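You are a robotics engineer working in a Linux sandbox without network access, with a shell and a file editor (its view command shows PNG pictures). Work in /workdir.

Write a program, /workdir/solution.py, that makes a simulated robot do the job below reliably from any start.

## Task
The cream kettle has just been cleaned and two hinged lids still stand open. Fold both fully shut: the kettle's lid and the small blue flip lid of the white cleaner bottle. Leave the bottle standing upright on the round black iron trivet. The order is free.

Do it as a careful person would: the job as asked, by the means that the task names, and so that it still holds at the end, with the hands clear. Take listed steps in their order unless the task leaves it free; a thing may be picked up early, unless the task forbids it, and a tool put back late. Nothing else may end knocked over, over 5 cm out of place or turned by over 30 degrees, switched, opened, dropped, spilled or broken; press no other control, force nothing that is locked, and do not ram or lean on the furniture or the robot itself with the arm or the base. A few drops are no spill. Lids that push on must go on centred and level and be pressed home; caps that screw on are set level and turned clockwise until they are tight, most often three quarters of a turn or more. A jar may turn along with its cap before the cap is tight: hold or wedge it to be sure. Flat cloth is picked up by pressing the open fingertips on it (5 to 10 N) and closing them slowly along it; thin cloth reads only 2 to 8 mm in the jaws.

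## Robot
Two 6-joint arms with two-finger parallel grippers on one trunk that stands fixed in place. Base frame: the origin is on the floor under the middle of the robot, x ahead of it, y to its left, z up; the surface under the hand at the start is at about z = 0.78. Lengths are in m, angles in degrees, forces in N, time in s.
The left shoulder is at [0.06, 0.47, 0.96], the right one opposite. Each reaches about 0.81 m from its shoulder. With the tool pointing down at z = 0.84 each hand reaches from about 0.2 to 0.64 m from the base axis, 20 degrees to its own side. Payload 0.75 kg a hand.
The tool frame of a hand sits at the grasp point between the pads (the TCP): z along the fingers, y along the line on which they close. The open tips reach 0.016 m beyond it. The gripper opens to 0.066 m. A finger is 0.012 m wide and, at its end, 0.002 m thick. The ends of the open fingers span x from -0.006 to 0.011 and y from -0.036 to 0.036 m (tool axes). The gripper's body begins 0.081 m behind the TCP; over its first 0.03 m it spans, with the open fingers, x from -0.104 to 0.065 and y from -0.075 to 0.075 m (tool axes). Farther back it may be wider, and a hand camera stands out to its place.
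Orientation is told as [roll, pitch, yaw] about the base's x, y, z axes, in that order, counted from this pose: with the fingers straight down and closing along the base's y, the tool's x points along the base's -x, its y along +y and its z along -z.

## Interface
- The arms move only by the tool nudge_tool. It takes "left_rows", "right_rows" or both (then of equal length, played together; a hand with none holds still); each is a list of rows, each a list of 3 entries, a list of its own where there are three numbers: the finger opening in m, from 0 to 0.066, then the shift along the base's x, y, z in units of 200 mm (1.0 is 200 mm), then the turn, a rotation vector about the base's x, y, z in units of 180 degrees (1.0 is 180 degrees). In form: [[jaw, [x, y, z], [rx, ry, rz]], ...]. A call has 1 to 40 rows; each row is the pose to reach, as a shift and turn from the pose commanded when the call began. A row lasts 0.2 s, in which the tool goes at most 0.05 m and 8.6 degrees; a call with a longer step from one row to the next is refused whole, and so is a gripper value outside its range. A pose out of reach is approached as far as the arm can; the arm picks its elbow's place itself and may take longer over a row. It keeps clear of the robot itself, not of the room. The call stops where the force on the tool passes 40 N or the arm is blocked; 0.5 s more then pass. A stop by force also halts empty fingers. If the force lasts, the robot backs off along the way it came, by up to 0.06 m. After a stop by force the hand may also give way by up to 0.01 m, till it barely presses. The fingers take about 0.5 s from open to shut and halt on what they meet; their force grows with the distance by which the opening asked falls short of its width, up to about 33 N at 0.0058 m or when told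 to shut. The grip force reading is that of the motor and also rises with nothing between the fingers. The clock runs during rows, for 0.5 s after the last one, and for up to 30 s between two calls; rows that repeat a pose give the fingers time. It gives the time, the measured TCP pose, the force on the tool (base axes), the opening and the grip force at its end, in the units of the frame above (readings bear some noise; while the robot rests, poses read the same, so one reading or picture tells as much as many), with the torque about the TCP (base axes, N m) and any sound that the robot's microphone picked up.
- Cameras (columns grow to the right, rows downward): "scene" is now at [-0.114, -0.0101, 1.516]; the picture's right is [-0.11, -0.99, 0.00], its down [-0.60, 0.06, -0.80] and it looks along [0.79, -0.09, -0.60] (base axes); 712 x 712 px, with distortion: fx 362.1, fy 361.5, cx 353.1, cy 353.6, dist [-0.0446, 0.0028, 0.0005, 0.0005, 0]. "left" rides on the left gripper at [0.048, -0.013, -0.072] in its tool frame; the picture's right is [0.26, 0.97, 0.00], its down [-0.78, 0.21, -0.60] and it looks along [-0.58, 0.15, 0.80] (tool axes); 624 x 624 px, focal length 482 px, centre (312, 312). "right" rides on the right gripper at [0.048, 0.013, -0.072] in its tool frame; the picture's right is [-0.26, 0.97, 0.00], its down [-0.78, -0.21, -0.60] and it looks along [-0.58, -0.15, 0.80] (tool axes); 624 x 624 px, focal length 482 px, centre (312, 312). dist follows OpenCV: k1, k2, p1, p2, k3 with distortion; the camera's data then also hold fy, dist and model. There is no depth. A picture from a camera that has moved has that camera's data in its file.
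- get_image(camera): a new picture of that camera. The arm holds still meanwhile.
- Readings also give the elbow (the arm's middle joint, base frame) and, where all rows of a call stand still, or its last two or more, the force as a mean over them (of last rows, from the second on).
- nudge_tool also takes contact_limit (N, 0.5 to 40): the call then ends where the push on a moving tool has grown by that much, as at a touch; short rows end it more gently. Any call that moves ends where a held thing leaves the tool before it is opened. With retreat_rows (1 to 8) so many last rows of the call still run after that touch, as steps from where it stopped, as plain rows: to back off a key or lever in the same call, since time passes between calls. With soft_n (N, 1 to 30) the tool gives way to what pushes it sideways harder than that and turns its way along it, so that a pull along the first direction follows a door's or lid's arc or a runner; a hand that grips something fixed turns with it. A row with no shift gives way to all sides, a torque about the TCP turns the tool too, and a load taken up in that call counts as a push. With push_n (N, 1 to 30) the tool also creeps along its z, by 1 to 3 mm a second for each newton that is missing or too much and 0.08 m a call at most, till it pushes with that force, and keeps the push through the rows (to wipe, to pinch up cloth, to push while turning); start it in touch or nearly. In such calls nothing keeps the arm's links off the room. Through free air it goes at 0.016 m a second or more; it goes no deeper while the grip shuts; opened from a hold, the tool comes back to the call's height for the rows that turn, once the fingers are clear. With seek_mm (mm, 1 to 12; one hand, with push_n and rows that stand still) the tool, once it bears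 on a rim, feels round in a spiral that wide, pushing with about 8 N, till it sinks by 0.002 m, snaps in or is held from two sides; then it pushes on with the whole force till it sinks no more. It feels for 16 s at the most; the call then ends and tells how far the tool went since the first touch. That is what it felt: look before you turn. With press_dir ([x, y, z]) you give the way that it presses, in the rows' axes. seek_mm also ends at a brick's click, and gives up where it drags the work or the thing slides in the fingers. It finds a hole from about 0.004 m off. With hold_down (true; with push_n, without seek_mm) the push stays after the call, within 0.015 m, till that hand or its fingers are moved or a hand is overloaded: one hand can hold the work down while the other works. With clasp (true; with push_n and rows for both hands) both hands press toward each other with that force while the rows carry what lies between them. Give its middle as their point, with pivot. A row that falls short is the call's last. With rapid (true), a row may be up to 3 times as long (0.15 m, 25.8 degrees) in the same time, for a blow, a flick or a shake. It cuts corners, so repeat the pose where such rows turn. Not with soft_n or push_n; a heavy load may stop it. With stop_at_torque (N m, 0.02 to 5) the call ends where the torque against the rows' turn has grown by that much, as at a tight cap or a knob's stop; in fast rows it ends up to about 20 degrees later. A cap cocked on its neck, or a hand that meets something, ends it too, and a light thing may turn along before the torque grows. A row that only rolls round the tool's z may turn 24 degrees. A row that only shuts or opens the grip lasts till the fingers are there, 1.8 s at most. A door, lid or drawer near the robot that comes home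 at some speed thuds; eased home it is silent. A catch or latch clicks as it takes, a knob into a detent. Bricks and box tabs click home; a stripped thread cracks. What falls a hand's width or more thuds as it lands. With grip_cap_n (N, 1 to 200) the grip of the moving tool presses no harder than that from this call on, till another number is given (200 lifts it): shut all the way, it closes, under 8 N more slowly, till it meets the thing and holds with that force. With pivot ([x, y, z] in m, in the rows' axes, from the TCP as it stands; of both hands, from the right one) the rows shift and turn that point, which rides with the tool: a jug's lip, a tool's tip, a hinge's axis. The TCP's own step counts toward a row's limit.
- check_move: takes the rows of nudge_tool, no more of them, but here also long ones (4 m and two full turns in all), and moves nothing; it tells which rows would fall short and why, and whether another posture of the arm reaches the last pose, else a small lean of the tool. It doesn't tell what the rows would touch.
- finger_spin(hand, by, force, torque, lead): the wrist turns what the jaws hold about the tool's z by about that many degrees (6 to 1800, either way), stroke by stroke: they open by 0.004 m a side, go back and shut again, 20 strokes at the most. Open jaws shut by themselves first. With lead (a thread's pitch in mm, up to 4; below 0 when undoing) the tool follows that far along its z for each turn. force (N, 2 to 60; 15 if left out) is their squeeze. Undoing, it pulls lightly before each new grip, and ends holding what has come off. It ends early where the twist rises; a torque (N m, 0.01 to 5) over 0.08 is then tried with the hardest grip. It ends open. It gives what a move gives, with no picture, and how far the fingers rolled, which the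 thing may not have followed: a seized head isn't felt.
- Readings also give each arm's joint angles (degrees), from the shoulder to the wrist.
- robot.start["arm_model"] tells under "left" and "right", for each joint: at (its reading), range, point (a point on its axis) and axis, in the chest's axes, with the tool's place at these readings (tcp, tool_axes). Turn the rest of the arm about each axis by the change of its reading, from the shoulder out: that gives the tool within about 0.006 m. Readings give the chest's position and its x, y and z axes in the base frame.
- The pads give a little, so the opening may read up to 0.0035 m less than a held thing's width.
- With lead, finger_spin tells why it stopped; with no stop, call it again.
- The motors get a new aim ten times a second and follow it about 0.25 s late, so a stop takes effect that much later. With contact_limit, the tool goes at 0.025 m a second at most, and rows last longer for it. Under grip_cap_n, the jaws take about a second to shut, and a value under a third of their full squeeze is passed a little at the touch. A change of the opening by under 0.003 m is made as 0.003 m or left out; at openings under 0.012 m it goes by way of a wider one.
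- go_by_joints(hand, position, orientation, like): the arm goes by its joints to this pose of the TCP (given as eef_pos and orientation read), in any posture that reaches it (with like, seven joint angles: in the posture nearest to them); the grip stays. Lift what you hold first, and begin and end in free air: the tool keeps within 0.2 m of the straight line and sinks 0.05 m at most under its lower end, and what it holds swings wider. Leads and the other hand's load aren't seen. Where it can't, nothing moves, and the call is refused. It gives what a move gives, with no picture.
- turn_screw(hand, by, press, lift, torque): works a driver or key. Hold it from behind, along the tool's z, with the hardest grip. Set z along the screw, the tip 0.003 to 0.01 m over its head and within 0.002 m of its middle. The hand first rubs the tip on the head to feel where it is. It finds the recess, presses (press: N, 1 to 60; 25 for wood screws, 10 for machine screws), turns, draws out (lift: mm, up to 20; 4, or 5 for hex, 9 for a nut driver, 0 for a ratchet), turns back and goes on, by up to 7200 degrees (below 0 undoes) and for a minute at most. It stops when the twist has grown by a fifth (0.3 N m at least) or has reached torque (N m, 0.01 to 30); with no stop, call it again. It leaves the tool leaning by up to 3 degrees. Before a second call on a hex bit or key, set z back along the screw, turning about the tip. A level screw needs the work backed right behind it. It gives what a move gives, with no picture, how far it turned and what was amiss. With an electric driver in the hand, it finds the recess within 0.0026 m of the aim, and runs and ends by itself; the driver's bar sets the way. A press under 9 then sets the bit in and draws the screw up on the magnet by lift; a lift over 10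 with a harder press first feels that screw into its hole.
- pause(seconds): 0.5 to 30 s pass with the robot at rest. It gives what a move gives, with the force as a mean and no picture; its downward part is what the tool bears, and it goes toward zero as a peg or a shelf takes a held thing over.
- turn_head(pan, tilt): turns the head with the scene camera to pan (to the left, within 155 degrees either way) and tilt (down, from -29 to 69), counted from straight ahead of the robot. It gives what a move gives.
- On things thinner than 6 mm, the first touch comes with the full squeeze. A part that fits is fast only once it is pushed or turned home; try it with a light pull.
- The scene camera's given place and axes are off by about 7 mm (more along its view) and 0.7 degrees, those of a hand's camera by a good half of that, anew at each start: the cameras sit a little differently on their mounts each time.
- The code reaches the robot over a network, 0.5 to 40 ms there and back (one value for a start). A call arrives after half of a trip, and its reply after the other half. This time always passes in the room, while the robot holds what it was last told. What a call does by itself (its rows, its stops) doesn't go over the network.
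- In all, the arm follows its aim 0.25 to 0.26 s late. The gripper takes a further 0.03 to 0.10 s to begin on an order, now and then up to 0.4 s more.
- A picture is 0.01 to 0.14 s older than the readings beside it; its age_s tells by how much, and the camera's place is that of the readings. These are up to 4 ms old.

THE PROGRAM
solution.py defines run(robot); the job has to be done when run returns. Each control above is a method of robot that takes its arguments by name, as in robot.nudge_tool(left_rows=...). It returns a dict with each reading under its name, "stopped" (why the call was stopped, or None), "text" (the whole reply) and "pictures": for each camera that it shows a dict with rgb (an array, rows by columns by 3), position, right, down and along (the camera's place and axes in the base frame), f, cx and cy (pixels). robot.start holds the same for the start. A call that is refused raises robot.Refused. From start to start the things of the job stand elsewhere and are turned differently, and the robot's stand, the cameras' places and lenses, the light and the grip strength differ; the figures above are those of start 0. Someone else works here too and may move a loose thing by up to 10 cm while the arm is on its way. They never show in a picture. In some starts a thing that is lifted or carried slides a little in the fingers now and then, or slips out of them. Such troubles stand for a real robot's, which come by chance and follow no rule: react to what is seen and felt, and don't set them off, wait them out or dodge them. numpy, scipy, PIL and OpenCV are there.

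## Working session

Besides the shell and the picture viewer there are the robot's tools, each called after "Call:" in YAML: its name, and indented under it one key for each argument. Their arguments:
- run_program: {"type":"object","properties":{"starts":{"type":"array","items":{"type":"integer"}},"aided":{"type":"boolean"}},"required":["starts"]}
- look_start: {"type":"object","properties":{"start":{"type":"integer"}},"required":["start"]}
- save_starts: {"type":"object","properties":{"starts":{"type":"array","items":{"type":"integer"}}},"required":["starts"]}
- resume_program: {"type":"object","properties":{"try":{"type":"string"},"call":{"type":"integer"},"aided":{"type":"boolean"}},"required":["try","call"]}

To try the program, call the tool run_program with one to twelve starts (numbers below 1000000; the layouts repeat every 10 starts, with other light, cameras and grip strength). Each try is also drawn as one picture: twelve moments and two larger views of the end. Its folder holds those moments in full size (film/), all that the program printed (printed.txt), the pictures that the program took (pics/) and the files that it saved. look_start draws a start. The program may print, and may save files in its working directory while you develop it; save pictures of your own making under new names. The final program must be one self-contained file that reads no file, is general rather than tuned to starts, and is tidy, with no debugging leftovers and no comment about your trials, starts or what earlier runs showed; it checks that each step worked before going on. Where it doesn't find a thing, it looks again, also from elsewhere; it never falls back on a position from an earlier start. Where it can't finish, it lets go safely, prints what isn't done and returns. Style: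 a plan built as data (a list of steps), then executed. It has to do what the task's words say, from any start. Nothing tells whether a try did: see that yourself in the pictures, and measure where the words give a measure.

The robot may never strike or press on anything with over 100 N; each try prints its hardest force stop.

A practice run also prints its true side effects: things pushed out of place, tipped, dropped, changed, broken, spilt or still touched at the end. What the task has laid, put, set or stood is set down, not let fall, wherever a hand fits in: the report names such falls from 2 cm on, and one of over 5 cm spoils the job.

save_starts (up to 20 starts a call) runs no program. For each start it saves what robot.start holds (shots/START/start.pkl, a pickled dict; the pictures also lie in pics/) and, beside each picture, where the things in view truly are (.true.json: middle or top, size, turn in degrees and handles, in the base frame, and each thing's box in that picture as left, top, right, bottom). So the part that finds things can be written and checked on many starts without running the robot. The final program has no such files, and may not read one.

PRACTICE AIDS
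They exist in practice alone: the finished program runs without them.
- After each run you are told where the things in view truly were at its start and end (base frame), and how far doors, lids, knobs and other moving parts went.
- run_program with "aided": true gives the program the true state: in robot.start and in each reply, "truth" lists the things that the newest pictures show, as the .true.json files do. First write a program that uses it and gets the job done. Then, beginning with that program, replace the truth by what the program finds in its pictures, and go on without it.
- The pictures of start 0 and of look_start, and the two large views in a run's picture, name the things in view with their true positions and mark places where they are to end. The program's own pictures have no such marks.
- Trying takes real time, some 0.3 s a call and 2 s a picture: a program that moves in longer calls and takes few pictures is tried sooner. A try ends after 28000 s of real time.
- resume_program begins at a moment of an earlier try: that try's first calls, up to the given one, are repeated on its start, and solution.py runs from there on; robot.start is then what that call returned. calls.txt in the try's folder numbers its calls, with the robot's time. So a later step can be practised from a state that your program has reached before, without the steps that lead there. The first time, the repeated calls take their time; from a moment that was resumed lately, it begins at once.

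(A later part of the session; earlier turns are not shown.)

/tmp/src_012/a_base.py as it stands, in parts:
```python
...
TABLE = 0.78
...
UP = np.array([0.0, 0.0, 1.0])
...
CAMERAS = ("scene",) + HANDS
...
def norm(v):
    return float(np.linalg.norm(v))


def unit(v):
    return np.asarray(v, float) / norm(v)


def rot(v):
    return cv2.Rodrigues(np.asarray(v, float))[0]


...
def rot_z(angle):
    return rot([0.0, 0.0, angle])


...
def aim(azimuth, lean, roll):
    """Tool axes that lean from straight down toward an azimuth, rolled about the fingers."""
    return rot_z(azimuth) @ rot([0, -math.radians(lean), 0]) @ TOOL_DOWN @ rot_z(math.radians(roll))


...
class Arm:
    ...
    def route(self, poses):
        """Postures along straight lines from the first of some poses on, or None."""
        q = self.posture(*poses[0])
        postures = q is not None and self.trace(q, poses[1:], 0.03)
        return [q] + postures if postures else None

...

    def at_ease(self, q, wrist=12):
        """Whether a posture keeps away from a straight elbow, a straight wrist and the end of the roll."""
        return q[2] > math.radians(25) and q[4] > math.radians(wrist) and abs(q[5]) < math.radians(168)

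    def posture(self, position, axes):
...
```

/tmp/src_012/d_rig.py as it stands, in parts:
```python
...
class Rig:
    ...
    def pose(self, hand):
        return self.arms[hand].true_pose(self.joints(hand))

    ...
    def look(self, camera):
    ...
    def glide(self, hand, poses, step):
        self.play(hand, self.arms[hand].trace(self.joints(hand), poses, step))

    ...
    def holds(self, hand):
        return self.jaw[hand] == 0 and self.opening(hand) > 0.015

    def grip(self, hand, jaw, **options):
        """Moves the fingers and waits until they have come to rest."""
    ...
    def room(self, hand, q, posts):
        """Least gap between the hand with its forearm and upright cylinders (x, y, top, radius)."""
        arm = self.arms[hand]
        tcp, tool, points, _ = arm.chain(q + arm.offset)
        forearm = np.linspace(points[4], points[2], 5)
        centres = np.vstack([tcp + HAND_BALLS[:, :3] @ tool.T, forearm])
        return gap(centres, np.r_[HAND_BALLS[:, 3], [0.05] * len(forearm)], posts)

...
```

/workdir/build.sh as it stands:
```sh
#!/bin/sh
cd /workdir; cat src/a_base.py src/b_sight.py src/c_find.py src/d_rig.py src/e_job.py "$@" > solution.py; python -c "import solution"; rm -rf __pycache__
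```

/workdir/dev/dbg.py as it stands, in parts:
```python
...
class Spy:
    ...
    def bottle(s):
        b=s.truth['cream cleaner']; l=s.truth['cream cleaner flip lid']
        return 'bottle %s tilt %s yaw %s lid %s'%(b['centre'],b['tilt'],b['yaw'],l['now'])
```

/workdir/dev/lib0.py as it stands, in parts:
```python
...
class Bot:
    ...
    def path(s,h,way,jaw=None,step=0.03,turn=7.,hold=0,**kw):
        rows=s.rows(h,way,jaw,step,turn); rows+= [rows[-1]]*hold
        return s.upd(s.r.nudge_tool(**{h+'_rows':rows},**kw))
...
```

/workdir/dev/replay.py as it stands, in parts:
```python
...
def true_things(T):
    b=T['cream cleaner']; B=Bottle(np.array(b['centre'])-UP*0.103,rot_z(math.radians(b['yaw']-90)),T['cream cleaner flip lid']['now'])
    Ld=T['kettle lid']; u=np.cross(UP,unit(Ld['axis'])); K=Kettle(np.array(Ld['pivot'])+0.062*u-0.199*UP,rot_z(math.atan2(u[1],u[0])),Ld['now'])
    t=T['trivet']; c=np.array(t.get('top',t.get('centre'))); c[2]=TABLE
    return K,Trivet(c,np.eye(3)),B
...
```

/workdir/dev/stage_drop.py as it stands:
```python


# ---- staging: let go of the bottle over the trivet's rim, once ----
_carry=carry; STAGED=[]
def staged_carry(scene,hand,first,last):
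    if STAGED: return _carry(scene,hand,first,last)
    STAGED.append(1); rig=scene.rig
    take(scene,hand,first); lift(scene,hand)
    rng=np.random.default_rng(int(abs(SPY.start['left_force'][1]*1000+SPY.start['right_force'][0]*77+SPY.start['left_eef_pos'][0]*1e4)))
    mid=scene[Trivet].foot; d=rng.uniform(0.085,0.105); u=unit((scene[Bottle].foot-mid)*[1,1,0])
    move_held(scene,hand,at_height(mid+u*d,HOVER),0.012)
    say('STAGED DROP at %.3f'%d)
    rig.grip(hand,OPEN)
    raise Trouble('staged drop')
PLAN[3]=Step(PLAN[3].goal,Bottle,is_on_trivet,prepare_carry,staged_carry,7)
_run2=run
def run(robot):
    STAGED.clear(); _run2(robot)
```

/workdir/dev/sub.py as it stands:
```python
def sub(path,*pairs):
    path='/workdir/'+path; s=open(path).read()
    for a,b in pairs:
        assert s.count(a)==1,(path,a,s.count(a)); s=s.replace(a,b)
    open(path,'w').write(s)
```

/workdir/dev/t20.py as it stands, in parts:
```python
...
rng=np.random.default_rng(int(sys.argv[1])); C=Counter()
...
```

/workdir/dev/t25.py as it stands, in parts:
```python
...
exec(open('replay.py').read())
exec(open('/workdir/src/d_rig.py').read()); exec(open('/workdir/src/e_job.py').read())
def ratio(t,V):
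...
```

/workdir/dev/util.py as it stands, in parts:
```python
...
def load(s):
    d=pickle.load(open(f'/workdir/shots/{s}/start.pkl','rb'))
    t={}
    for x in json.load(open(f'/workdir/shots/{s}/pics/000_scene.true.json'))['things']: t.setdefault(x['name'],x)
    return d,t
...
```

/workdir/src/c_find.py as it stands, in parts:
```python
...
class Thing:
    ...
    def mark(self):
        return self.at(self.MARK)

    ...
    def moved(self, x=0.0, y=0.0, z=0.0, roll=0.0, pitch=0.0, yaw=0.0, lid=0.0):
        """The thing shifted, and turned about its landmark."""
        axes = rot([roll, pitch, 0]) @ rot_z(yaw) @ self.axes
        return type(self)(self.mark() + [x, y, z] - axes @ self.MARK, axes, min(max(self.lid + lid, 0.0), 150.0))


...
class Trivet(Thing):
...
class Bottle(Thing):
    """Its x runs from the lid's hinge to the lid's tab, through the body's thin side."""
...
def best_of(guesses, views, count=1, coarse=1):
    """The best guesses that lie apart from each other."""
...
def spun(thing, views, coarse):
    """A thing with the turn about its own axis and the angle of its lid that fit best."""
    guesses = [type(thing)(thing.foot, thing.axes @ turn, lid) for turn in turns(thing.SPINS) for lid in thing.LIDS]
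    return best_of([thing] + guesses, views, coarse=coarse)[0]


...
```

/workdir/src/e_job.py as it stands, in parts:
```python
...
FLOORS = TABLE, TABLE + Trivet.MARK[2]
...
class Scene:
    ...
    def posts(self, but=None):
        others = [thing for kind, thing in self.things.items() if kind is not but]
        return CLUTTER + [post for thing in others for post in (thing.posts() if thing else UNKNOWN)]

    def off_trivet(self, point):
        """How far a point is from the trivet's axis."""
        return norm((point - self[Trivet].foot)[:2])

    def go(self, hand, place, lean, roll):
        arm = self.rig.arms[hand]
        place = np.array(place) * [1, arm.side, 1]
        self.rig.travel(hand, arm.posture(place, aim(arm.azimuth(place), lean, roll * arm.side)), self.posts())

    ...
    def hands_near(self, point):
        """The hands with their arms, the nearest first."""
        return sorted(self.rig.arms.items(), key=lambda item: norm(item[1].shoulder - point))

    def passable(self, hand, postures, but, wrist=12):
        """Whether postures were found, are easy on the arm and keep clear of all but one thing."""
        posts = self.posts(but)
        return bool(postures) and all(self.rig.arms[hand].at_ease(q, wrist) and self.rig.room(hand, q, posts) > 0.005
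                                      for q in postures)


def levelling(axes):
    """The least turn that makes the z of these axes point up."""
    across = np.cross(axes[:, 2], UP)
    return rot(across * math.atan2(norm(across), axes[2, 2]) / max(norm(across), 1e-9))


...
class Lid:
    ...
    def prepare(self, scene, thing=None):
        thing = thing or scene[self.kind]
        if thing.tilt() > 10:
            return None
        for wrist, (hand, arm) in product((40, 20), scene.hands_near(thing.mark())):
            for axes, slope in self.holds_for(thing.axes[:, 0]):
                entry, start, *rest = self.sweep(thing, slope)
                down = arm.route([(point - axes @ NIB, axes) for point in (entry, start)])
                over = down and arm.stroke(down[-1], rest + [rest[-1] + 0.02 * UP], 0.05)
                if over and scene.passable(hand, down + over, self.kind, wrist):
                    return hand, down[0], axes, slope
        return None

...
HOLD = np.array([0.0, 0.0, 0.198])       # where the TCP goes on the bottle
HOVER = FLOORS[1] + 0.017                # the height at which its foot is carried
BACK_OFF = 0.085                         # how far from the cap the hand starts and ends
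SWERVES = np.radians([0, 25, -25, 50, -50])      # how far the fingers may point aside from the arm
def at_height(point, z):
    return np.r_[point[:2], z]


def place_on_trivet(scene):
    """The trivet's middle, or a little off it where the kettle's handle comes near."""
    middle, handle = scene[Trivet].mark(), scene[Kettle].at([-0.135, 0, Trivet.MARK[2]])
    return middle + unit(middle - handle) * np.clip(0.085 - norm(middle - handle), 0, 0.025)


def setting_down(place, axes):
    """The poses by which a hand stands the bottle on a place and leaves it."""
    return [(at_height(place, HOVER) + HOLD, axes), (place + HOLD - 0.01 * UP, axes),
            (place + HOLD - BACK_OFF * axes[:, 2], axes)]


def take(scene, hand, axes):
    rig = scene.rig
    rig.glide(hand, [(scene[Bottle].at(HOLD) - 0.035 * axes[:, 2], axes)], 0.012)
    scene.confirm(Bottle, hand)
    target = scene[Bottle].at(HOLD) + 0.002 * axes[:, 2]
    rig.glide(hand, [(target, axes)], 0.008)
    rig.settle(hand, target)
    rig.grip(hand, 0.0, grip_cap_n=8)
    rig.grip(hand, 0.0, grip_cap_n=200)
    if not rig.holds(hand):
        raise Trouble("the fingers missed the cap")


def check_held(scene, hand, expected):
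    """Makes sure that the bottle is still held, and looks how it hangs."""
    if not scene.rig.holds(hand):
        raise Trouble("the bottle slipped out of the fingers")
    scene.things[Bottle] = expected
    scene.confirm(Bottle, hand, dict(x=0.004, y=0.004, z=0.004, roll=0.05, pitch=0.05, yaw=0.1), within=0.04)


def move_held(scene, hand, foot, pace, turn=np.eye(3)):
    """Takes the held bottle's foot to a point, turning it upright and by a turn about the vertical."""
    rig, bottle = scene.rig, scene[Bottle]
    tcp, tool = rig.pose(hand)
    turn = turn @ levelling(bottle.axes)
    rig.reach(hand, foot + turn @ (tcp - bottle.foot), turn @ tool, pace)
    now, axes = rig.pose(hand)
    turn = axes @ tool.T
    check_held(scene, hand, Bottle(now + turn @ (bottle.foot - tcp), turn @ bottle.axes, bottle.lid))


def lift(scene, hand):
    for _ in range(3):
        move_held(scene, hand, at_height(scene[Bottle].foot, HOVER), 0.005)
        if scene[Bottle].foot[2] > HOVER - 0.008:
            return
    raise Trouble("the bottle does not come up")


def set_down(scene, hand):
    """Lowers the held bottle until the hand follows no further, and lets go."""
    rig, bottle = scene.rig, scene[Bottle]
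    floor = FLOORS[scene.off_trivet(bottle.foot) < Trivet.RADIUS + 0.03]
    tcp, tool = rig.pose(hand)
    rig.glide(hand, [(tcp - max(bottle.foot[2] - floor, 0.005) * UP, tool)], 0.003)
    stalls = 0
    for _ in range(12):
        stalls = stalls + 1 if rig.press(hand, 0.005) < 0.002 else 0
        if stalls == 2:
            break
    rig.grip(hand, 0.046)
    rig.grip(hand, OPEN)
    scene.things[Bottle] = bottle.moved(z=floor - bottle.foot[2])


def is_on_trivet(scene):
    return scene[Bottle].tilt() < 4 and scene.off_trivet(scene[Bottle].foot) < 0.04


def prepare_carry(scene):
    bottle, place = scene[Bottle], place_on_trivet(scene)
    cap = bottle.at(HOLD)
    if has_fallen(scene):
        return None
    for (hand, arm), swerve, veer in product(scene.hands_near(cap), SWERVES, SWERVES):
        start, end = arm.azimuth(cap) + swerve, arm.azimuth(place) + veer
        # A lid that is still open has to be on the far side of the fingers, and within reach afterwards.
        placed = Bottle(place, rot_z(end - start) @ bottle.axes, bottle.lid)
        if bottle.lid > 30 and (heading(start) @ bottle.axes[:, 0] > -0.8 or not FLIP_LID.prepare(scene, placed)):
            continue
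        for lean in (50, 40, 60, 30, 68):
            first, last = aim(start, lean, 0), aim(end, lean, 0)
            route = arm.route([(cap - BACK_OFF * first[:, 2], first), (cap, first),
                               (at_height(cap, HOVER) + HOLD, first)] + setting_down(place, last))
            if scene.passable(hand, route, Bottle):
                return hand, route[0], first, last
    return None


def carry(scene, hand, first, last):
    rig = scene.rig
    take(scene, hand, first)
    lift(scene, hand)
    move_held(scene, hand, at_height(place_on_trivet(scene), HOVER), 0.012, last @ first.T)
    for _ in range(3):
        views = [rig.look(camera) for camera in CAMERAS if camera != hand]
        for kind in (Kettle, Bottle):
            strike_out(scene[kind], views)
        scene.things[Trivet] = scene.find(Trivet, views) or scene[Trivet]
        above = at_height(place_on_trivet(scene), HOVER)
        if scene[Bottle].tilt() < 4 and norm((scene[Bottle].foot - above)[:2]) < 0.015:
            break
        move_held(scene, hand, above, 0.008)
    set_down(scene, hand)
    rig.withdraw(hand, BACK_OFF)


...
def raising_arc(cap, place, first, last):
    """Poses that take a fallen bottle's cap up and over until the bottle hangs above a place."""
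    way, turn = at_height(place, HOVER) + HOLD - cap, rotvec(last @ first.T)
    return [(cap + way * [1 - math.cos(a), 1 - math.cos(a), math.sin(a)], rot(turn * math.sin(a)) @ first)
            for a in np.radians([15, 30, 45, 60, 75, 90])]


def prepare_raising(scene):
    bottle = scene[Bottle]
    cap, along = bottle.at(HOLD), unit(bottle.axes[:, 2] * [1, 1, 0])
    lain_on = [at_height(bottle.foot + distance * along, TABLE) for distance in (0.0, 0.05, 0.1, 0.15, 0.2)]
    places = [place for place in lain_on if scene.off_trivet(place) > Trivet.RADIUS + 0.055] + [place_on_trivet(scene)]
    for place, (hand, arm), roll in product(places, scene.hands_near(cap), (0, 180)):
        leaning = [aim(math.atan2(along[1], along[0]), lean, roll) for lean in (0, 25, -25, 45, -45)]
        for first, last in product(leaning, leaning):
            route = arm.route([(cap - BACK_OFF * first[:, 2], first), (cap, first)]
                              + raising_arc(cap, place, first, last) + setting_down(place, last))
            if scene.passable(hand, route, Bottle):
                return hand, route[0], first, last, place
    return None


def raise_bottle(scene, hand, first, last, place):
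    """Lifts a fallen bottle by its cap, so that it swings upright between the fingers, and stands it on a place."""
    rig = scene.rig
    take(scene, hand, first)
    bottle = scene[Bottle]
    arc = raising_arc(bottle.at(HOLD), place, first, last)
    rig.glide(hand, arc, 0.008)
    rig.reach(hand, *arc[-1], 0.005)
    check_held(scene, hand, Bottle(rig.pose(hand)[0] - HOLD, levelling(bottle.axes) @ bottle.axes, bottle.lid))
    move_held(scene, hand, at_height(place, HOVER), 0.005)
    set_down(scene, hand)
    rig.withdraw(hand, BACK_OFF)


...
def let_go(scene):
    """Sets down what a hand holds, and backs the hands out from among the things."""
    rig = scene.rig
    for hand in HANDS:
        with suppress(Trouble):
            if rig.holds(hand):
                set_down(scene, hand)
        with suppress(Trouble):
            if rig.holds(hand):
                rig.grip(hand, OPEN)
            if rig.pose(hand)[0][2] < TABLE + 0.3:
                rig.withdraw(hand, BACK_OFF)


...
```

View /workdir/m0.png

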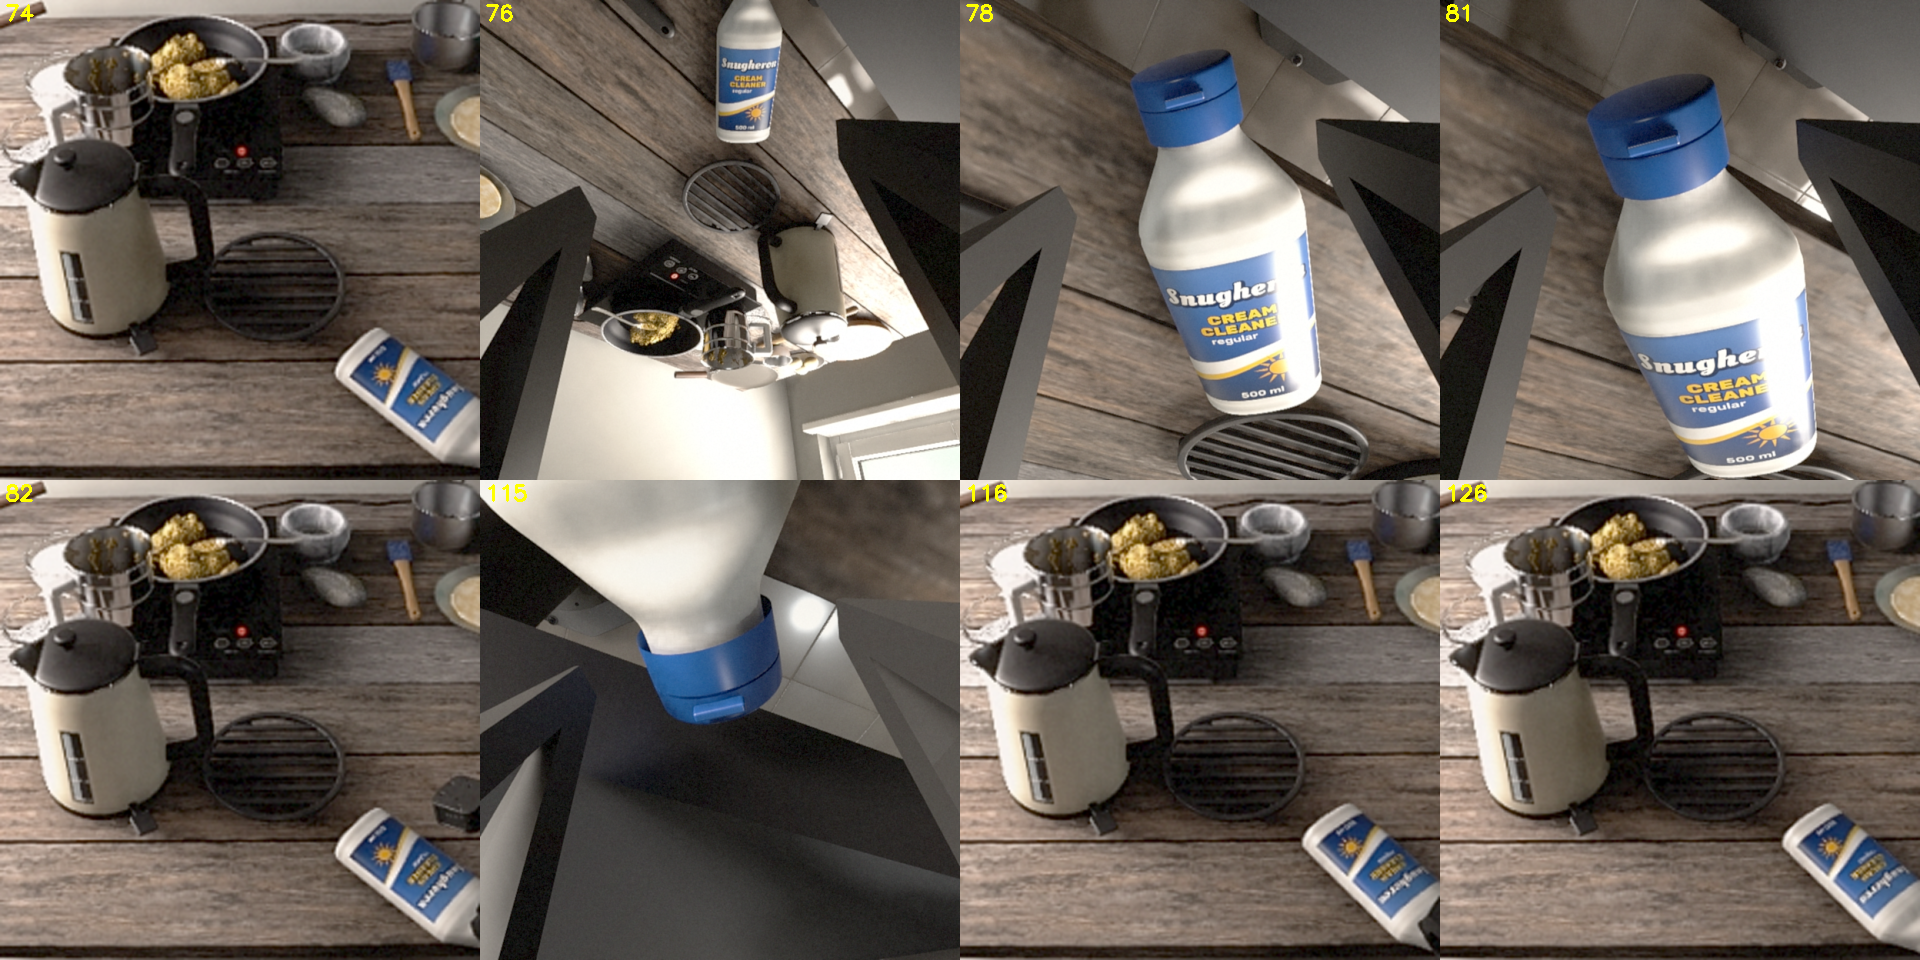

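```bash
cd /workdir/dev; python - <<'E'
import pickle,numpy as np
L=pickle.load(open('/workdir/runs/013_start41/log.pkl','rb'))
for i in (77,80,83,114,117):
    n,k,r=L[i]; print(i,np.array(k['right_rows'][-1][1])*200,r['right_joint angles'],r['right_eef_pos'],[l for l in r['text'].split('\n') if not l.startswith(('time','left','right','chest','head','taken'))])
print(L[0][2]['arm_model']['right']['range'])
L=pickle.load(open('/workdir/runs/013_start43/log.pkl','rb'))
for i in (86,87,88,89,90,91): print(L[i][2]['right_joint angles'])
E
cat t20.py
```

```text
77 [  15.88238386   75.01148452 -363.22748198] [53.6, -7.5, 0.0, 135.1, 1.3, 50.8, 4.8] [0.2134, -0.2561, 0.8828] []
80 [ -0.71354838   0.15824031 -49.72681161] [53.9, -2.0, 0.0, 138.1, 1.3, 42.2, 5.3] [0.2122, -0.2561, 0.8457] []
83 [  3.40471728  -2.30655208 -49.19592753] [53.9, -1.9, 0.0, 138.3, 1.3, 42.1, 5.3] [0.2119, -0.2563, 0.845] []
114 [  4.59195704  -5.13490583 -50.25569279] [54.9, 0.2, 0.0, 138.3, 1.3, 39.7, -166.7] [0.2101, -0.2512, 0.8352] []
117 [ -1.77576482   0.16019744 -38.46942193] [54.8, 0.3, 0.0, 138.4, 1.3, 39.6, -166.7] [0.2099, -0.2519, 0.8348] []
[[-175.0, 175.0], [-104.0, 70.0], [0.0, 0.0], [2.0, 178.0], [-175.0, 175.0], [-105.0, 126.0], [-175.0, 175.0]]
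[19.1, 39.7, 0.0, 81.9, -0.3, 58.4, 100.8]
[29.2, 34.8, 0.0, 52.7, 21.5, 85.5, 110.6]
[31.3, 37.8, 0.0, 47.1, 21.7, 87.2, 113.6]
[31.1, 37.8, 0.0, 47.6, 22.7, 85.7, 113.1]
[31.2, 37.7, 0.0, 47.7, 22.7, 86.1, 113.4]
[31.2, 37.8, 0.0, 47.6, 22.3, 86.4, 113.4]
import sys,time
exec(''.join(open('/workdir/src/%s.py'%n).read() for n in 'a_base b_sight c_find d_rig e_job'.split()))
from util import load
np.set_printoptions(precision=3,suppress=True,linewidth=200)
exec(open('replay.py').read().split('def true_things')[1].split('def diff')[0].join(['def true_things','']))
class R: pass
rng=np.random.default_rng(int(sys.argv[1])); C=Counter()
for s in range(10):
    d,t=load(s); r=R(); r.start=d; sc=Scene(r)
    K,T,B=true_things(t); sc.things={Kettle:K,Trivet:T,Bottle:B}
    if not KETTLE_LID.prepare(sc): print(s,'KETTLE infeasible')
    K.lid=0
    for k in range(12):
        b=B
        while k:
            a=rng.uniform(0,6.3); d=rng.uniform(.05,.1); b=B.moved(x=d*math.cos(a),y=d*math.sin(a),yaw=rng.uniform(0,6.3))
            if norm(b.foot-T.foot)>0.135: break
        sc.things[Bottle]=b; t0=time.time(); tag='%d %s %.0f'%(s,b.foot[:2],math.degrees(math.atan2(b.axes[1,0],b.axes[0,0])))
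        p=FLIP_LID.prepare(sc)
        if p:
            b=Bottle(b.foot,b.axes,0); sc.things[Bottle]=b; c=prepare_carry(sc); C['direct',bool(c)]+=1
            if not c: print(tag,'no carry')
        else:
            c=prepare_carry(sc); p=None
            if c:
                sc.things[Bottle]=Bottle(place_on_trivet(sc),c[3]@c[2].T@b.axes,120); p=FLIP_LID.prepare(sc)
            C['via trivet',bool(c),bool(p)]+=1; print(tag,'no flip; carry',bool(c),'flip then',p and (p[0],round(math.degrees(p[3]))),'%.1fs'%(time.time()-t0))
    for k in range(10):
        a=rng.uniform(0,6.3); f=B.foot+(T.foot-B.foot)*rng.uniform(0,.6)+0.025*UP
        sc.things[Bottle]=b=Bottle(f,rot_z(a)@rot([0,math.pi/2,0]),0); t0=time.time()
        if gap(np.array([b.at([0,0,z]) for z in (.1,.2)]),0.03,K.posts())<0: continue
        p=prepare_raising(sc); C['raise',bool(p)]+=1
        if not p and len(sys.argv)>2: print(s,'no raising',f[:2],b.mark()[:2],'%.1fs'%(time.time()-t0))
print(C)
```

```bash
cd /workdir/dev; python - <<'E'
import pickle,numpy as np,glob
for f in sorted(glob.glob('/workdir/runs/01[012]_*/log.pkl')):
    L=pickle.load(open(f,'rb')); R=[]
    for i,(n,k,r) in enumerate(L):
        if n=='nudge_tool':
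            h='right' if 'right_rows' in k else 'left'
            R.append((np.linalg.norm(r[h+'_force']),r[h+'_joint angles'][3],r[h+'_joint angles'][1],r[h+'_joint angles'][5],i,r[h+'_opening'],r[h+'_finger_force']))
    R=np.array(R); j=np.argsort(-R[:,0])[:3]
    print(f[14:25],'elbow %.0f..%.0f'%(R[:,1].min(),R[:,1].max()),'grip %.0f'%R[:,6].max(),*['| F%.0f el%.0f sh%.0f wr%.0f c%d jaw%.3f'%tuple(R[a,:6]) for a in j])
E
```

```text
010_start0/ elbow 18..112 grip 33 | F33 el33 sh32 wr98 c21 jaw0.066 | F29 el57 sh24 wr81 c25 jaw0.000 | F27 el66 sh30 wr43 c63 jaw0.036
011_start21 elbow 24..137 grip 30 | F28 el53 sh26 wr80 c25 jaw0.000 | F26 el78 sh22 wr37 c65 jaw0.036 | F26 el24 sh37 wr98 c21 jaw0.066
011_start22 elbow 35..117 grip 32 | F31 el38 sh36 wr82 c71 jaw0.000 | F30 el55 sh32 wr72 c54 jaw0.000 | F30 el36 sh28 wr82 c22 jaw0.066
011_start23 elbow 36..113 grip 21 | F29 el64 sh30 wr46 c74 jaw0.038 | F29 el42 sh31 wr88 c91 jaw0.000 | F28 el58 sh23 wr81 c25 jaw0.000
011_start24 elbow 36..127 grip 27 | F34 el36 sh36 wr119 c38 jaw0.000 | F33 el37 sh35 wr118 c35 jaw0.066 | F32 el66 sh30 wr44 c62 jaw0.036
011_start25 elbow 34..104 grip 23 | F32 el40 sh27 wr92 c24 jaw0.000 | F32 el40 sh27 wr92 c21 jaw0.066 | F30 el55 sh34 wr90 c36 jaw0.000
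011_start26 elbow 37..134 grip 29 | F32 el54 sh33 wr71 c57 jaw0.000 | F31 el37 sh28 wr81 c52 jaw0.066 | F31 el39 sh35 wr81 c26 jaw0.000
012_start27 elbow 42..121 grip 32 | F30 el43 sh25 wr77 c22 jaw0.066 | F28 el52 sh32 wr96 c35 jaw0.000 | F22 el87 sh15 wr40 c71 jaw0.036
012_start28 elbow 39..104 grip 32 | F29 el47 sh29 wr99 c38 jaw0.000 | F27 el39 sh29 wr84 c21 jaw0.066 | F27 el60 sh24 wr68 c25 jaw0.000
012_start29 elbow 35..114 grip 28 | F31 el64 sh29 wr46 c69 jaw0.037 | F30 el47 sh25 wr107 c31 jaw0.000 | F28 el60 sh22 wr79 c25 jaw0.000
012_start30 elbow 34..111 grip 20 | F30 el35 sh30 wr97 c21 jaw0.066 | F30 el34 sh30 wr97 c24 jaw0.000 | F30 el38 sh39 wr114 c47 jaw0.000
012_start32 elbow 35..117 grip 30 | F29 el38 sh28 wr82 c22 jaw0.066 | F28 el50 sh33 wr99 c33 jaw0.000 | F26 el56 sh32 wr71 c27 jaw0.000
012_start33 elbow 33..113 grip 22 | F32 el33 sh31 wr98 c24 jaw0.000 | F31 el34 sh31 wr98 c21 jaw0.066 | F30 el65 sh30 wr45 c68 jaw0.038
012_start34 elbow 36..127 grip 33 | F35 el36 sh36 wr119 c38 jaw0.066 | F32 el61 sh29 wr116 c46 jaw0.000 | F31 el66 sh29 wr44 c67 jaw0.036
012_start36 elbow 36..134 grip 32 | F31 el54 sh32 wr71 c27 jaw0.000 | F29 el49 sh33 wr99 c35 jaw0.000 | F24 el87 sh15 wr39 c71 jaw0.038
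```

```bash
cd /workdir; python - <<'E'
exec(open('dev/sub.py').read())
sub('src/a_base.py',
('''    def at_ease(self, q, wrist=12):
        """Whether a posture keeps away from a straight elbow, a straight wrist and the end of the roll."""
        return q[2] > math.radians(25) and q[4] > math.radians(wrist) and abs(q[5]) < math.radians(168)
''','''    def at_ease(self, q, elbow=25, wrist=12):
        """Whether a posture bends elbow and wrist by so many degrees, and keeps away from the joints' ends."""
        angles = np.degrees(q)
        return elbow < angles[2] < 133 and angles[4] > wrist and abs(angles[5]) < 168
'''))
sub('src/e_job.py',
('''    def passable(self, hand, postures, but, wrist=12):''','''    def passable(self, hand, postures, but, **bends):'''),
('''        posts = self.posts(but)
        return bool(postures) and all(self.rig.arms[hand].at_ease(q, wrist) and self.rig.room(hand, q, posts) > 0.005
                                      for q in postures)
''','''        arm, posts = self.rig.arms[hand], self.posts(but)
        return bool(postures) and all(arm.at_ease(q, **bends) and self.rig.room(hand, q, posts) > 0.005
                                      for q in postures)
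'''),
('down + over, self.kind, wrist)','down + over, self.kind, wrist=wrist)'),
('''HOVER = FLOORS[1] + 0.017                # the height at which its foot is carried
''','''CLEARANCE = 0.017 * UP                   # how far above a place its foot is carried
HOVER = FLOORS[1] + CLEARANCE[2]
ELBOWS = 58, 48                          # the least bends of a laden elbow, the better first
'''),
('''    return [(at_height(place, HOVER) + HOLD, axes), (place + HOLD - 0.01 * UP, axes),''',
 '''    return [(place + CLEARANCE + HOLD, axes), (place + HOLD - 0.01 * UP, axes),'''),
('''def take(scene, hand, axes):
    rig = scene.rig
''','''def take(scene, hand, axes):
    """Closes the fingers lightly on the cap."""
    rig = scene.rig
'''),
('''    rig.grip(hand, 0.0, grip_cap_n=8)
    rig.grip(hand, 0.0, grip_cap_n=200)
''','''    rig.grip(hand, 0.0, grip_cap_n=8)
'''),
('''    for (hand, arm), swerve, veer in product(scene.hands_near(cap), SWERVES, SWERVES):''',
 '''    for elbow, (hand, arm), swerve, veer in product(ELBOWS, scene.hands_near(cap), SWERVES, SWERVES):'''),
('''            if scene.passable(hand, route, Bottle):
                return hand, route[0], first, last
''','''            if scene.passable(hand, route, Bottle, elbow=elbow):
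                return hand, route[0], first, last
'''),
('''    take(scene, hand, first)
    lift(scene, hand)
''','''    take(scene, hand, first)
    rig.grip(hand, 0.0, grip_cap_n=200)
    lift(scene, hand)
'''),
('''    way, turn = at_height(place, HOVER) + HOLD - cap, rotvec''','''    way, turn = place + CLEARANCE + HOLD - cap, rotvec'''),
('''    lain_on = [at_height(bottle.foot + distance * along, TABLE) for distance in (0.0, 0.05, 0.1, 0.15, 0.2)]
    places = [place for place in lain_on if scene.off_trivet(place) > Trivet.RADIUS + 0.055] + [place_on_trivet(scene)]
    for place, (hand, arm), roll in product(places, scene.hands_near(cap), (0, 180)):
        leaning = [aim(math.atan2(along[1], along[0]), lean, roll) for lean in (0, 25, -25, 45, -45)]
        for first, last in product(leaning, leaning):
''','''    lain_on = [bottle.foot + distance * along for distance in np.arange(0.0, 0.23, 0.03)]
    places = [scene.under(point) for point in lain_on if scene.is_level(point)]
    for elbow, place, (hand, arm), roll in product(ELBOWS, places, scene.hands_near(cap), (0, 180)):
        leaning = [aim(math.atan2(along[1], along[0]), lean, roll) for lean in (0, 25, -25, 45, -45)]
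        for first, last in product(leaning[:3], leaning):
'''),
('''            if scene.passable(hand, route, Bottle):
                return hand, route[0], first, last, place
''','''            if scene.passable(hand, route, Bottle, elbow=elbow):
                return hand, route[0], first, last, place
'''),
('''so that it swings upright between the fingers, and stands it on a place."""''','''so that it swings upright in the light grip, and stands it on a place."""'''),
('''    check_held(scene, hand, Bottle(rig.pose(hand)[0] - HOLD, levelling(bottle.axes) @ bottle.axes, bottle.lid))
    move_held(scene, hand, at_height(place, HOVER), 0.005)
''','''    rig.grip(hand, 0.0, grip_cap_n=200)
    hanging = Bottle(rig.pose(hand)[0] - HOLD, levelling(bottle.axes) @ bottle.axes, bottle.lid)
    swings = [hanging.moved(roll=angle * last[0, 1], pitch=angle * last[1, 1]) for angle in np.arange(-0.6, 0.61, 0.1)]
    views = [rig.look(camera) for camera in CAMERAS]
    check_held(scene, hand, spun(best_of(swings, views, coarse=2)[0], views, 2))
    for _ in range(2):
        move_held(scene, hand, place + CLEARANCE, 0.005)
'''),
('''    floor = FLOORS[scene.off_trivet(bottle.foot) < Trivet.RADIUS + 0.03]
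    tcp, tool = rig.pose(hand)
''','''    tcp, tool = rig.pose(hand)
    floor = scene.under(tcp)[2]
'''),
('''    def go(self, hand, place''','''    def under(self, point):
        """The place on the table or the trivet below a point."""
        return np.r_[point[:2], FLOORS[self.off_trivet(point) < Trivet.RADIUS]]

    def is_level(self, point):
        """Whether the bottle would stand there wholly on the trivet, or wholly on the free part of the table."""
        return abs(self.off_trivet(point) - Trivet.RADIUS) > 0.047 and 0.26 < point[0] < 0.6

    def go(self, hand, place'''),
('''        with suppress(Trouble):
            if rig.holds(hand):
                set_down(scene, hand)
''','''        with suppress(Trouble):
            if rig.holds(hand):
                clear_rim(scene, hand)
        with suppress(Trouble):
            if rig.holds(hand):
                set_down(scene, hand)
'''),
('''def is_on_trivet(scene):''','''def clear_rim(scene, hand):
    """Takes the held bottle off the trivet's rim, to whichever side is nearer."""
    tcp, tool = scene.rig.pose(hand)
    beyond = scene.off_trivet(tcp) - Trivet.RADIUS
    if abs(beyond) < 0.047:
        outward = unit((tcp - scene[Trivet].foot) * [1, 1, 0])
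        scene.rig.glide(hand, [(tcp + (math.copysign(0.06, beyond) - beyond) * outward, tool)], 0.008)


def is_on_trivet(scene):'''),
)
E
cat > dev/t26.py <<'E'
import sys,time
exec(open('t20.py').read().split('for s in range(10)')[0])
for s in range(10):
    d,t=load(s); r=R(); r.start=d; sc=Scene(r)
    K,T,B=true_things(t); K.lid=0; sc.things={Kettle:K,Trivet:T,Bottle:Bottle(B.foot,B.axes,0)}
    c=prepare_carry(sc); print(s,'carry',c[0],np.degrees(c[1]).round(),'lean %.0f'%math.degrees(math.acos(-c[2][2,2])))
    u=unit((B.foot-T.foot)*[1,1,0]); a0=math.atan2(u[1],u[0])
    for k in range(8):
        a=a0+rng.normal()*0.6; f=T.foot+u*rng.uniform(.1,.17)+0.023*UP+rng.normal(size=3)*[.015,.015,0]
        sc.things[Bottle]=b=Bottle(f,rot_z(a)@rot([0,math.pi/2,0]),0); t0=time.time()
        p=prepare_raising(sc); C['raise',bool(p)]+=1
        if not p: print('   ',s,'no raising',f[:2],b.mark()[:2],'%.1fs'%(time.time()-t0))
print(C)
E
cd dev; python -c "
import sys; sys.path.insert(0,'.')
import numpy as np
print((0.1,0.2)[np.float64(1)<2])" ; python t26.py 1
```

```text
0 carry right [ 30.  -9. 112.  -0.  37.  -0.] lean 40
    0 no raising [ 0.471 -0.093] [ 0.665 -0.142] 0.0s
1 carry right [ 43. -28. 123.   0.  54.  -0.] lean 30
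2 carry right [ 22. -15. 118.   0.  37.  -0.] lean 40
    2 no raising [ 0.474 -0.261] [ 0.6   -0.416] 2.2s
3 carry right [ 35. -10. 113.   0.  37.  -0.] lean 40
    3 no raising [ 0.461 -0.171] [ 0.618 -0.294] 1.9s
4 carry right [ 41. -25. 126.   0.  38.  -0.] lean 40
5 carry right [ 39.  -5. 115.   0.  20.  -0.] lean 50
    5 no raising [ 0.459 -0.126] [ 0.64  -0.211] 0.7s
6 carry right [ 36. -26. 122.   0.  54.  -0.] lean 30
7 carry right [ 28. -20. 122.  -0.  37.  -0.] lean 40
8 carry right [ 35.  -4. 114.  -0.  20.  -0.] lean 50
    8 no raising [ 0.494 -0.138] [ 0.627 -0.287] 0.9s
    8 no raising [ 0.503 -0.124] [ 0.591 -0.304] 4.0s
    8 no raising [ 0.511 -0.099] [ 0.565 -0.292] 3.6s
    8 no raising [ 0.481 -0.093] [ 0.562 -0.276] 3.8s
    8 no raising [ 0.521 -0.099] [ 0.601 -0.282] 2.3s
9 carry right [ 38.  -9. 112.  -0.  37.  -0.] lean 40
Counter({('raise', True): 71, ('raise', False): 9})Traceback (most recent call last):
  File "<string>", line 4, in <module>
    print((0.1,0.2)[np.float64(1)<2])
          ~~~~~~~~~^^^^^^^^^^^^^^^^^
TypeError: tuple indices must be integers or slices, not numpy.bool
```

```bash
cd /workdir; cat dev/spy.py dev/stage_drop.py > /tmp/tail.py; ./build.sh /tmp/tail.py
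```

```text
(no output)
```

Call:
run_program:
  starts: [40,41,42,43]
  aided: true

```text
start 40: the program ran to its end; ended at 298 s after 119 calls; force stops 0; side effects: none; picture: runs/014_start40/film.png
truly, at the start (base frame, m): kettle lid middle [0.471, 0.177, 1.036], turned to 82.0 degrees (shut 0.0, open 82.0); cream cleaner flip lid middle [0.5, -0.196, 1.002], turned to 120.0 degrees (shut 0.0, open 150.0); cream cleaner middle [0.482, -0.224, 0.883], turned -33.0 degrees; trivet top [0.47, 0.02, 0.798], turned -90.0 degrees; wooden spatula middle [0.33, 0.65, 0.786], turned -90.0 degrees
truly, at the end (base frame, m): kettle lid middle [0.471, 0.227, 0.979], turned to -0.0 degrees (shut 0.0, open 82.0); cream cleaner flip lid middle [0.468, 0.005, 1.008], turned to -0.0 degrees (shut 0.0, open 150.0); cream cleaner middle [0.468, 0.005, 0.901], turned 17.0 degrees; trivet top [0.47, 0.02, 0.798], turned -90.0 degrees
truly, parts that move: kettle lid turns from 0 (shut) to 82 (open) degrees: 82 at the start, -0 to 82 on the way, -0 at the end; cream cleaner flip lid turns from 0 (shut) to 150 (open) degrees: 120 at the start, -0 to 120 on the way, -0 at the end; kettle switch turns from 0 (shut) to 14 (open) degrees: 0 at the start, 0 to 0 on the way, 0 at the end; hob minus key slides from 0 (shut) to 2 (open) mm: -0 at the start, -0 to -0 on the way, -0 at the end; hob plus key slides from 0 (shut) to 2 (open) mm: -0 at the start, -0 to -0 on the way, -0 at the end; hob power key slides from 0 (shut) to 2 (open) mm: -0 at the start, -0 to -0 on the way, -0 at the end; mixer speed knob turns from 0 (shut) to 135 (open) degrees: 0 at the start, 0 to 0 on the way, 0 at the end
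Setback in seeing that the bottle stands on the trivet: staged drop.
Setback in seeing that the bottle is upright: the right hand was stopped: stopped in row 33 (right hand): the held thing left the tool; the commanded pose is now the measured one.
The job is done.

start 41: the program ran to its end; ended at 240 s after 106 calls; force stops 0; side effects: none; picture: runs/014_start41/film.png
truly, at the start (base frame, m): kettle lid middle [0.471, 0.127, 1.036], turned to 82.0 degrees (shut 0.0, open 82.0); cream cleaner flip lid middle [0.286, -0.23, 1.002], turned to 120.0 degrees (shut 0.0, open 150.0); cream cleaner middle [0.319, -0.227, 0.883], turned 94.0 degrees; trivet top [0.47, -0.03, 0.798], turned -90.0 degrees; wooden spatula middle [0.33, 0.6, 0.786], turned -90.0 degrees; trivet middle [0.47, -0.03, 0.789], turned -90.0 degrees
truly, at the end (base frame, m): kettle lid middle [0.471, 0.177, 0.979], turned to -0.0 degrees (shut 0.0, open 82.0); cream cleaner flip lid middle [0.469, -0.034, 1.008], turned to -0.0 degrees (shut 0.0, open 150.0); cream cleaner middle [0.469, -0.034, 0.901], turned 91.0 degrees; trivet top [0.47, -0.03, 0.798], turned -90.0 degrees
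truly, parts that move: kettle lid turns from 0 (shut) to 82 (open) degrees: 82 at the start, -0 to 82 on the way, -0 at the end; cream cleaner flip lid turns from 0 (shut) to 150 (open) degrees: 120 at the start, -0 to 120 on the way, -0 at the end; kettle switch turns from 0 (shut) to 14 (open) degrees: 0 at the start, 0 to 0 on the way, 0 at the end; hob minus key slides from 0 (shut) to 2 (open) mm: -0 at the start, -0 to -0 on the way, -0 at the end; hob plus key slides from 0 (shut) to 2 (open) mm: -0 at the start, -0 to -0 on the way, -0 at the end; hob power key slides from 0 (shut) to 2 (open) mm: -0 at the start, -0 to -0 on the way, -0 at the end
Setback in seeing that the bottle stands on the trivet: the right hand was stopped: stopped in row 4 (right hand): the held thing left the tool; the commanded pose is now the measured one.
The job is done.

start 42: the program ran to its end; ended at 310 s after 140 calls; force stops 0; side effects: none; picture: runs/014_start42/film.png
truly, at the start (base frame, m): kettle lid middle [0.471, 0.077, 1.036], turned to 82.0 degrees (shut 0.0, open 82.0); cream cleaner flip lid middle [0.466, -0.327, 1.002], turned to 120.0 degrees (shut 0.0, open 150.0); cream cleaner middle [0.482, -0.297, 0.883], turned 152.0 degrees; trivet top [0.456, -0.131, 0.798], turned 6.0 degrees; wooden spatula middle [0.33, 0.55, 0.786], turned -90.0 degrees; trivet middle [0.456, -0.131, 0.789], turned 6.0 degrees
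truly, at the end (base frame, m): kettle lid middle [0.471, 0.126, 0.979], turned to -0.0 degrees (shut 0.0, open 82.0); cream cleaner flip lid middle [0.451, -0.126, 1.008], turned to -0.0 degrees (shut 0.0, open 150.0); cream cleaner middle [0.451, -0.126, 0.901], turned -146.0 degrees; trivet top [0.456, -0.131, 0.798], turned 6.0 degrees
truly, parts that move: kettle lid turns from 0 (shut) to 82 (open) degrees: 82 at the start, -0 to 82 on the way, -0 at the end; cream cleaner flip lid turns from 0 (shut) to 150 (open) degrees: 120 at the start, -0 to 120 on the way, -0 at the end; kettle switch turns from 0 (shut) to 14 (open) degrees: 0 at the start, 0 to 0 on the way, 0 at the end; hob minus key slides from 0 (shut) to 2 (open) mm: -0 at the start, -0 to -0 on the way, -0 at the end; hob power key slides from 0 (shut) to 2 (open) mm: -0 at the start, -0 to -0 on the way, -0 at the end; hob plus key slides from 0 (shut) to 2 (open) mm: -0 at the start, -0 to -0 on the way, -0 at the end; mixer speed knob turns from 0 (shut) to 135 (open) degrees: 0 at the start, 0 to 0 on the way, 0 at the end
Setback in seeing that the bottle stands on the trivet: staged drop.
Setback in seeing that the bottle is upright: the bottle is not where it was.
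The job is done.

start 43: the program ran to its end; ended at 340 s after 137 calls; force stops 0; side effects: none; picture: runs/014_start43/film.png
truly, at the start (base frame, m): kettle lid middle [0.471, 0.177, 1.036], turned to 82.0 degrees (shut 0.0, open 82.0); cream cleaner flip lid middle [0.427, -0.172, 1.002], turned to 120.0 degrees (shut 0.0, open 150.0); cream cleaner middle [0.455, -0.191, 0.883], turned 55.0 degrees; trivet top [0.47, 0.02, 0.798], turned -90.0 degrees; kettle switch middle [0.373, 0.174, 0.802], turned to 0.0 degrees (shut 0.0, open 14.0); kettle middle [0.47, 0.198, 0.878], turned -90.0 degrees; trivet middle [0.47, 0.02, 0.789], turned -90.0 degrees
truly, at the end (base frame, m): kettle lid middle [0.471, 0.226, 0.979], turned to -0.0 degrees (shut 0.0, open 82.0); cream cleaner flip lid middle [0.47, 0.011, 1.008], turned to -0.0 degrees (shut 0.0, open 150.0); cream cleaner middle [0.47, 0.011, 0.901], turned 21.0 degrees; trivet top [0.47, 0.02, 0.798], turned -90.0 degrees
truly, parts that move: kettle lid turns from 0 (shut) to 82 (open) degrees: 82 at the start, -0 to 82 on the way, -0 at the end; cream cleaner flip lid turns from 0 (shut) to 150 (open) degrees: 120 at the start, -0 to 120 on the way, -0 at the end; kettle switch turns from 0 (shut) to 14 (open) degrees: 0 at the start, 0 to 0 on the way, 0 at the end; hob minus key slides from 0 (shut) to 2 (open) mm: -0 at the start, -0 to -0 on the way, -0 at the end; hob plus key slides from 0 (shut) to 2 (open) mm: -0 at the start, -0 to -0 on the way, -0 at the end; hob power key slides from 0 (shut) to 2 (open) mm: -0 at the start, -0 to -0 on the way, -0 at the end; mixer speed knob turns from 0 (shut) to 135 (open) degrees: 0 at the start, 0 to 0 on the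 way, 0 at the end
Setback in seeing that the bottle stands on the trivet: staged drop.
Setback in seeing that the bottle is upright: the right hand was stopped: stopped in row 30 (right hand): the held thing left the tool; the commanded pose is now the measured one.
Setback in seeing that the bottle is upright: the right hand was stopped: stopped in row 32 (right hand): the held thing left the tool; the commanded pose is now the measured one.
The job is done.
```

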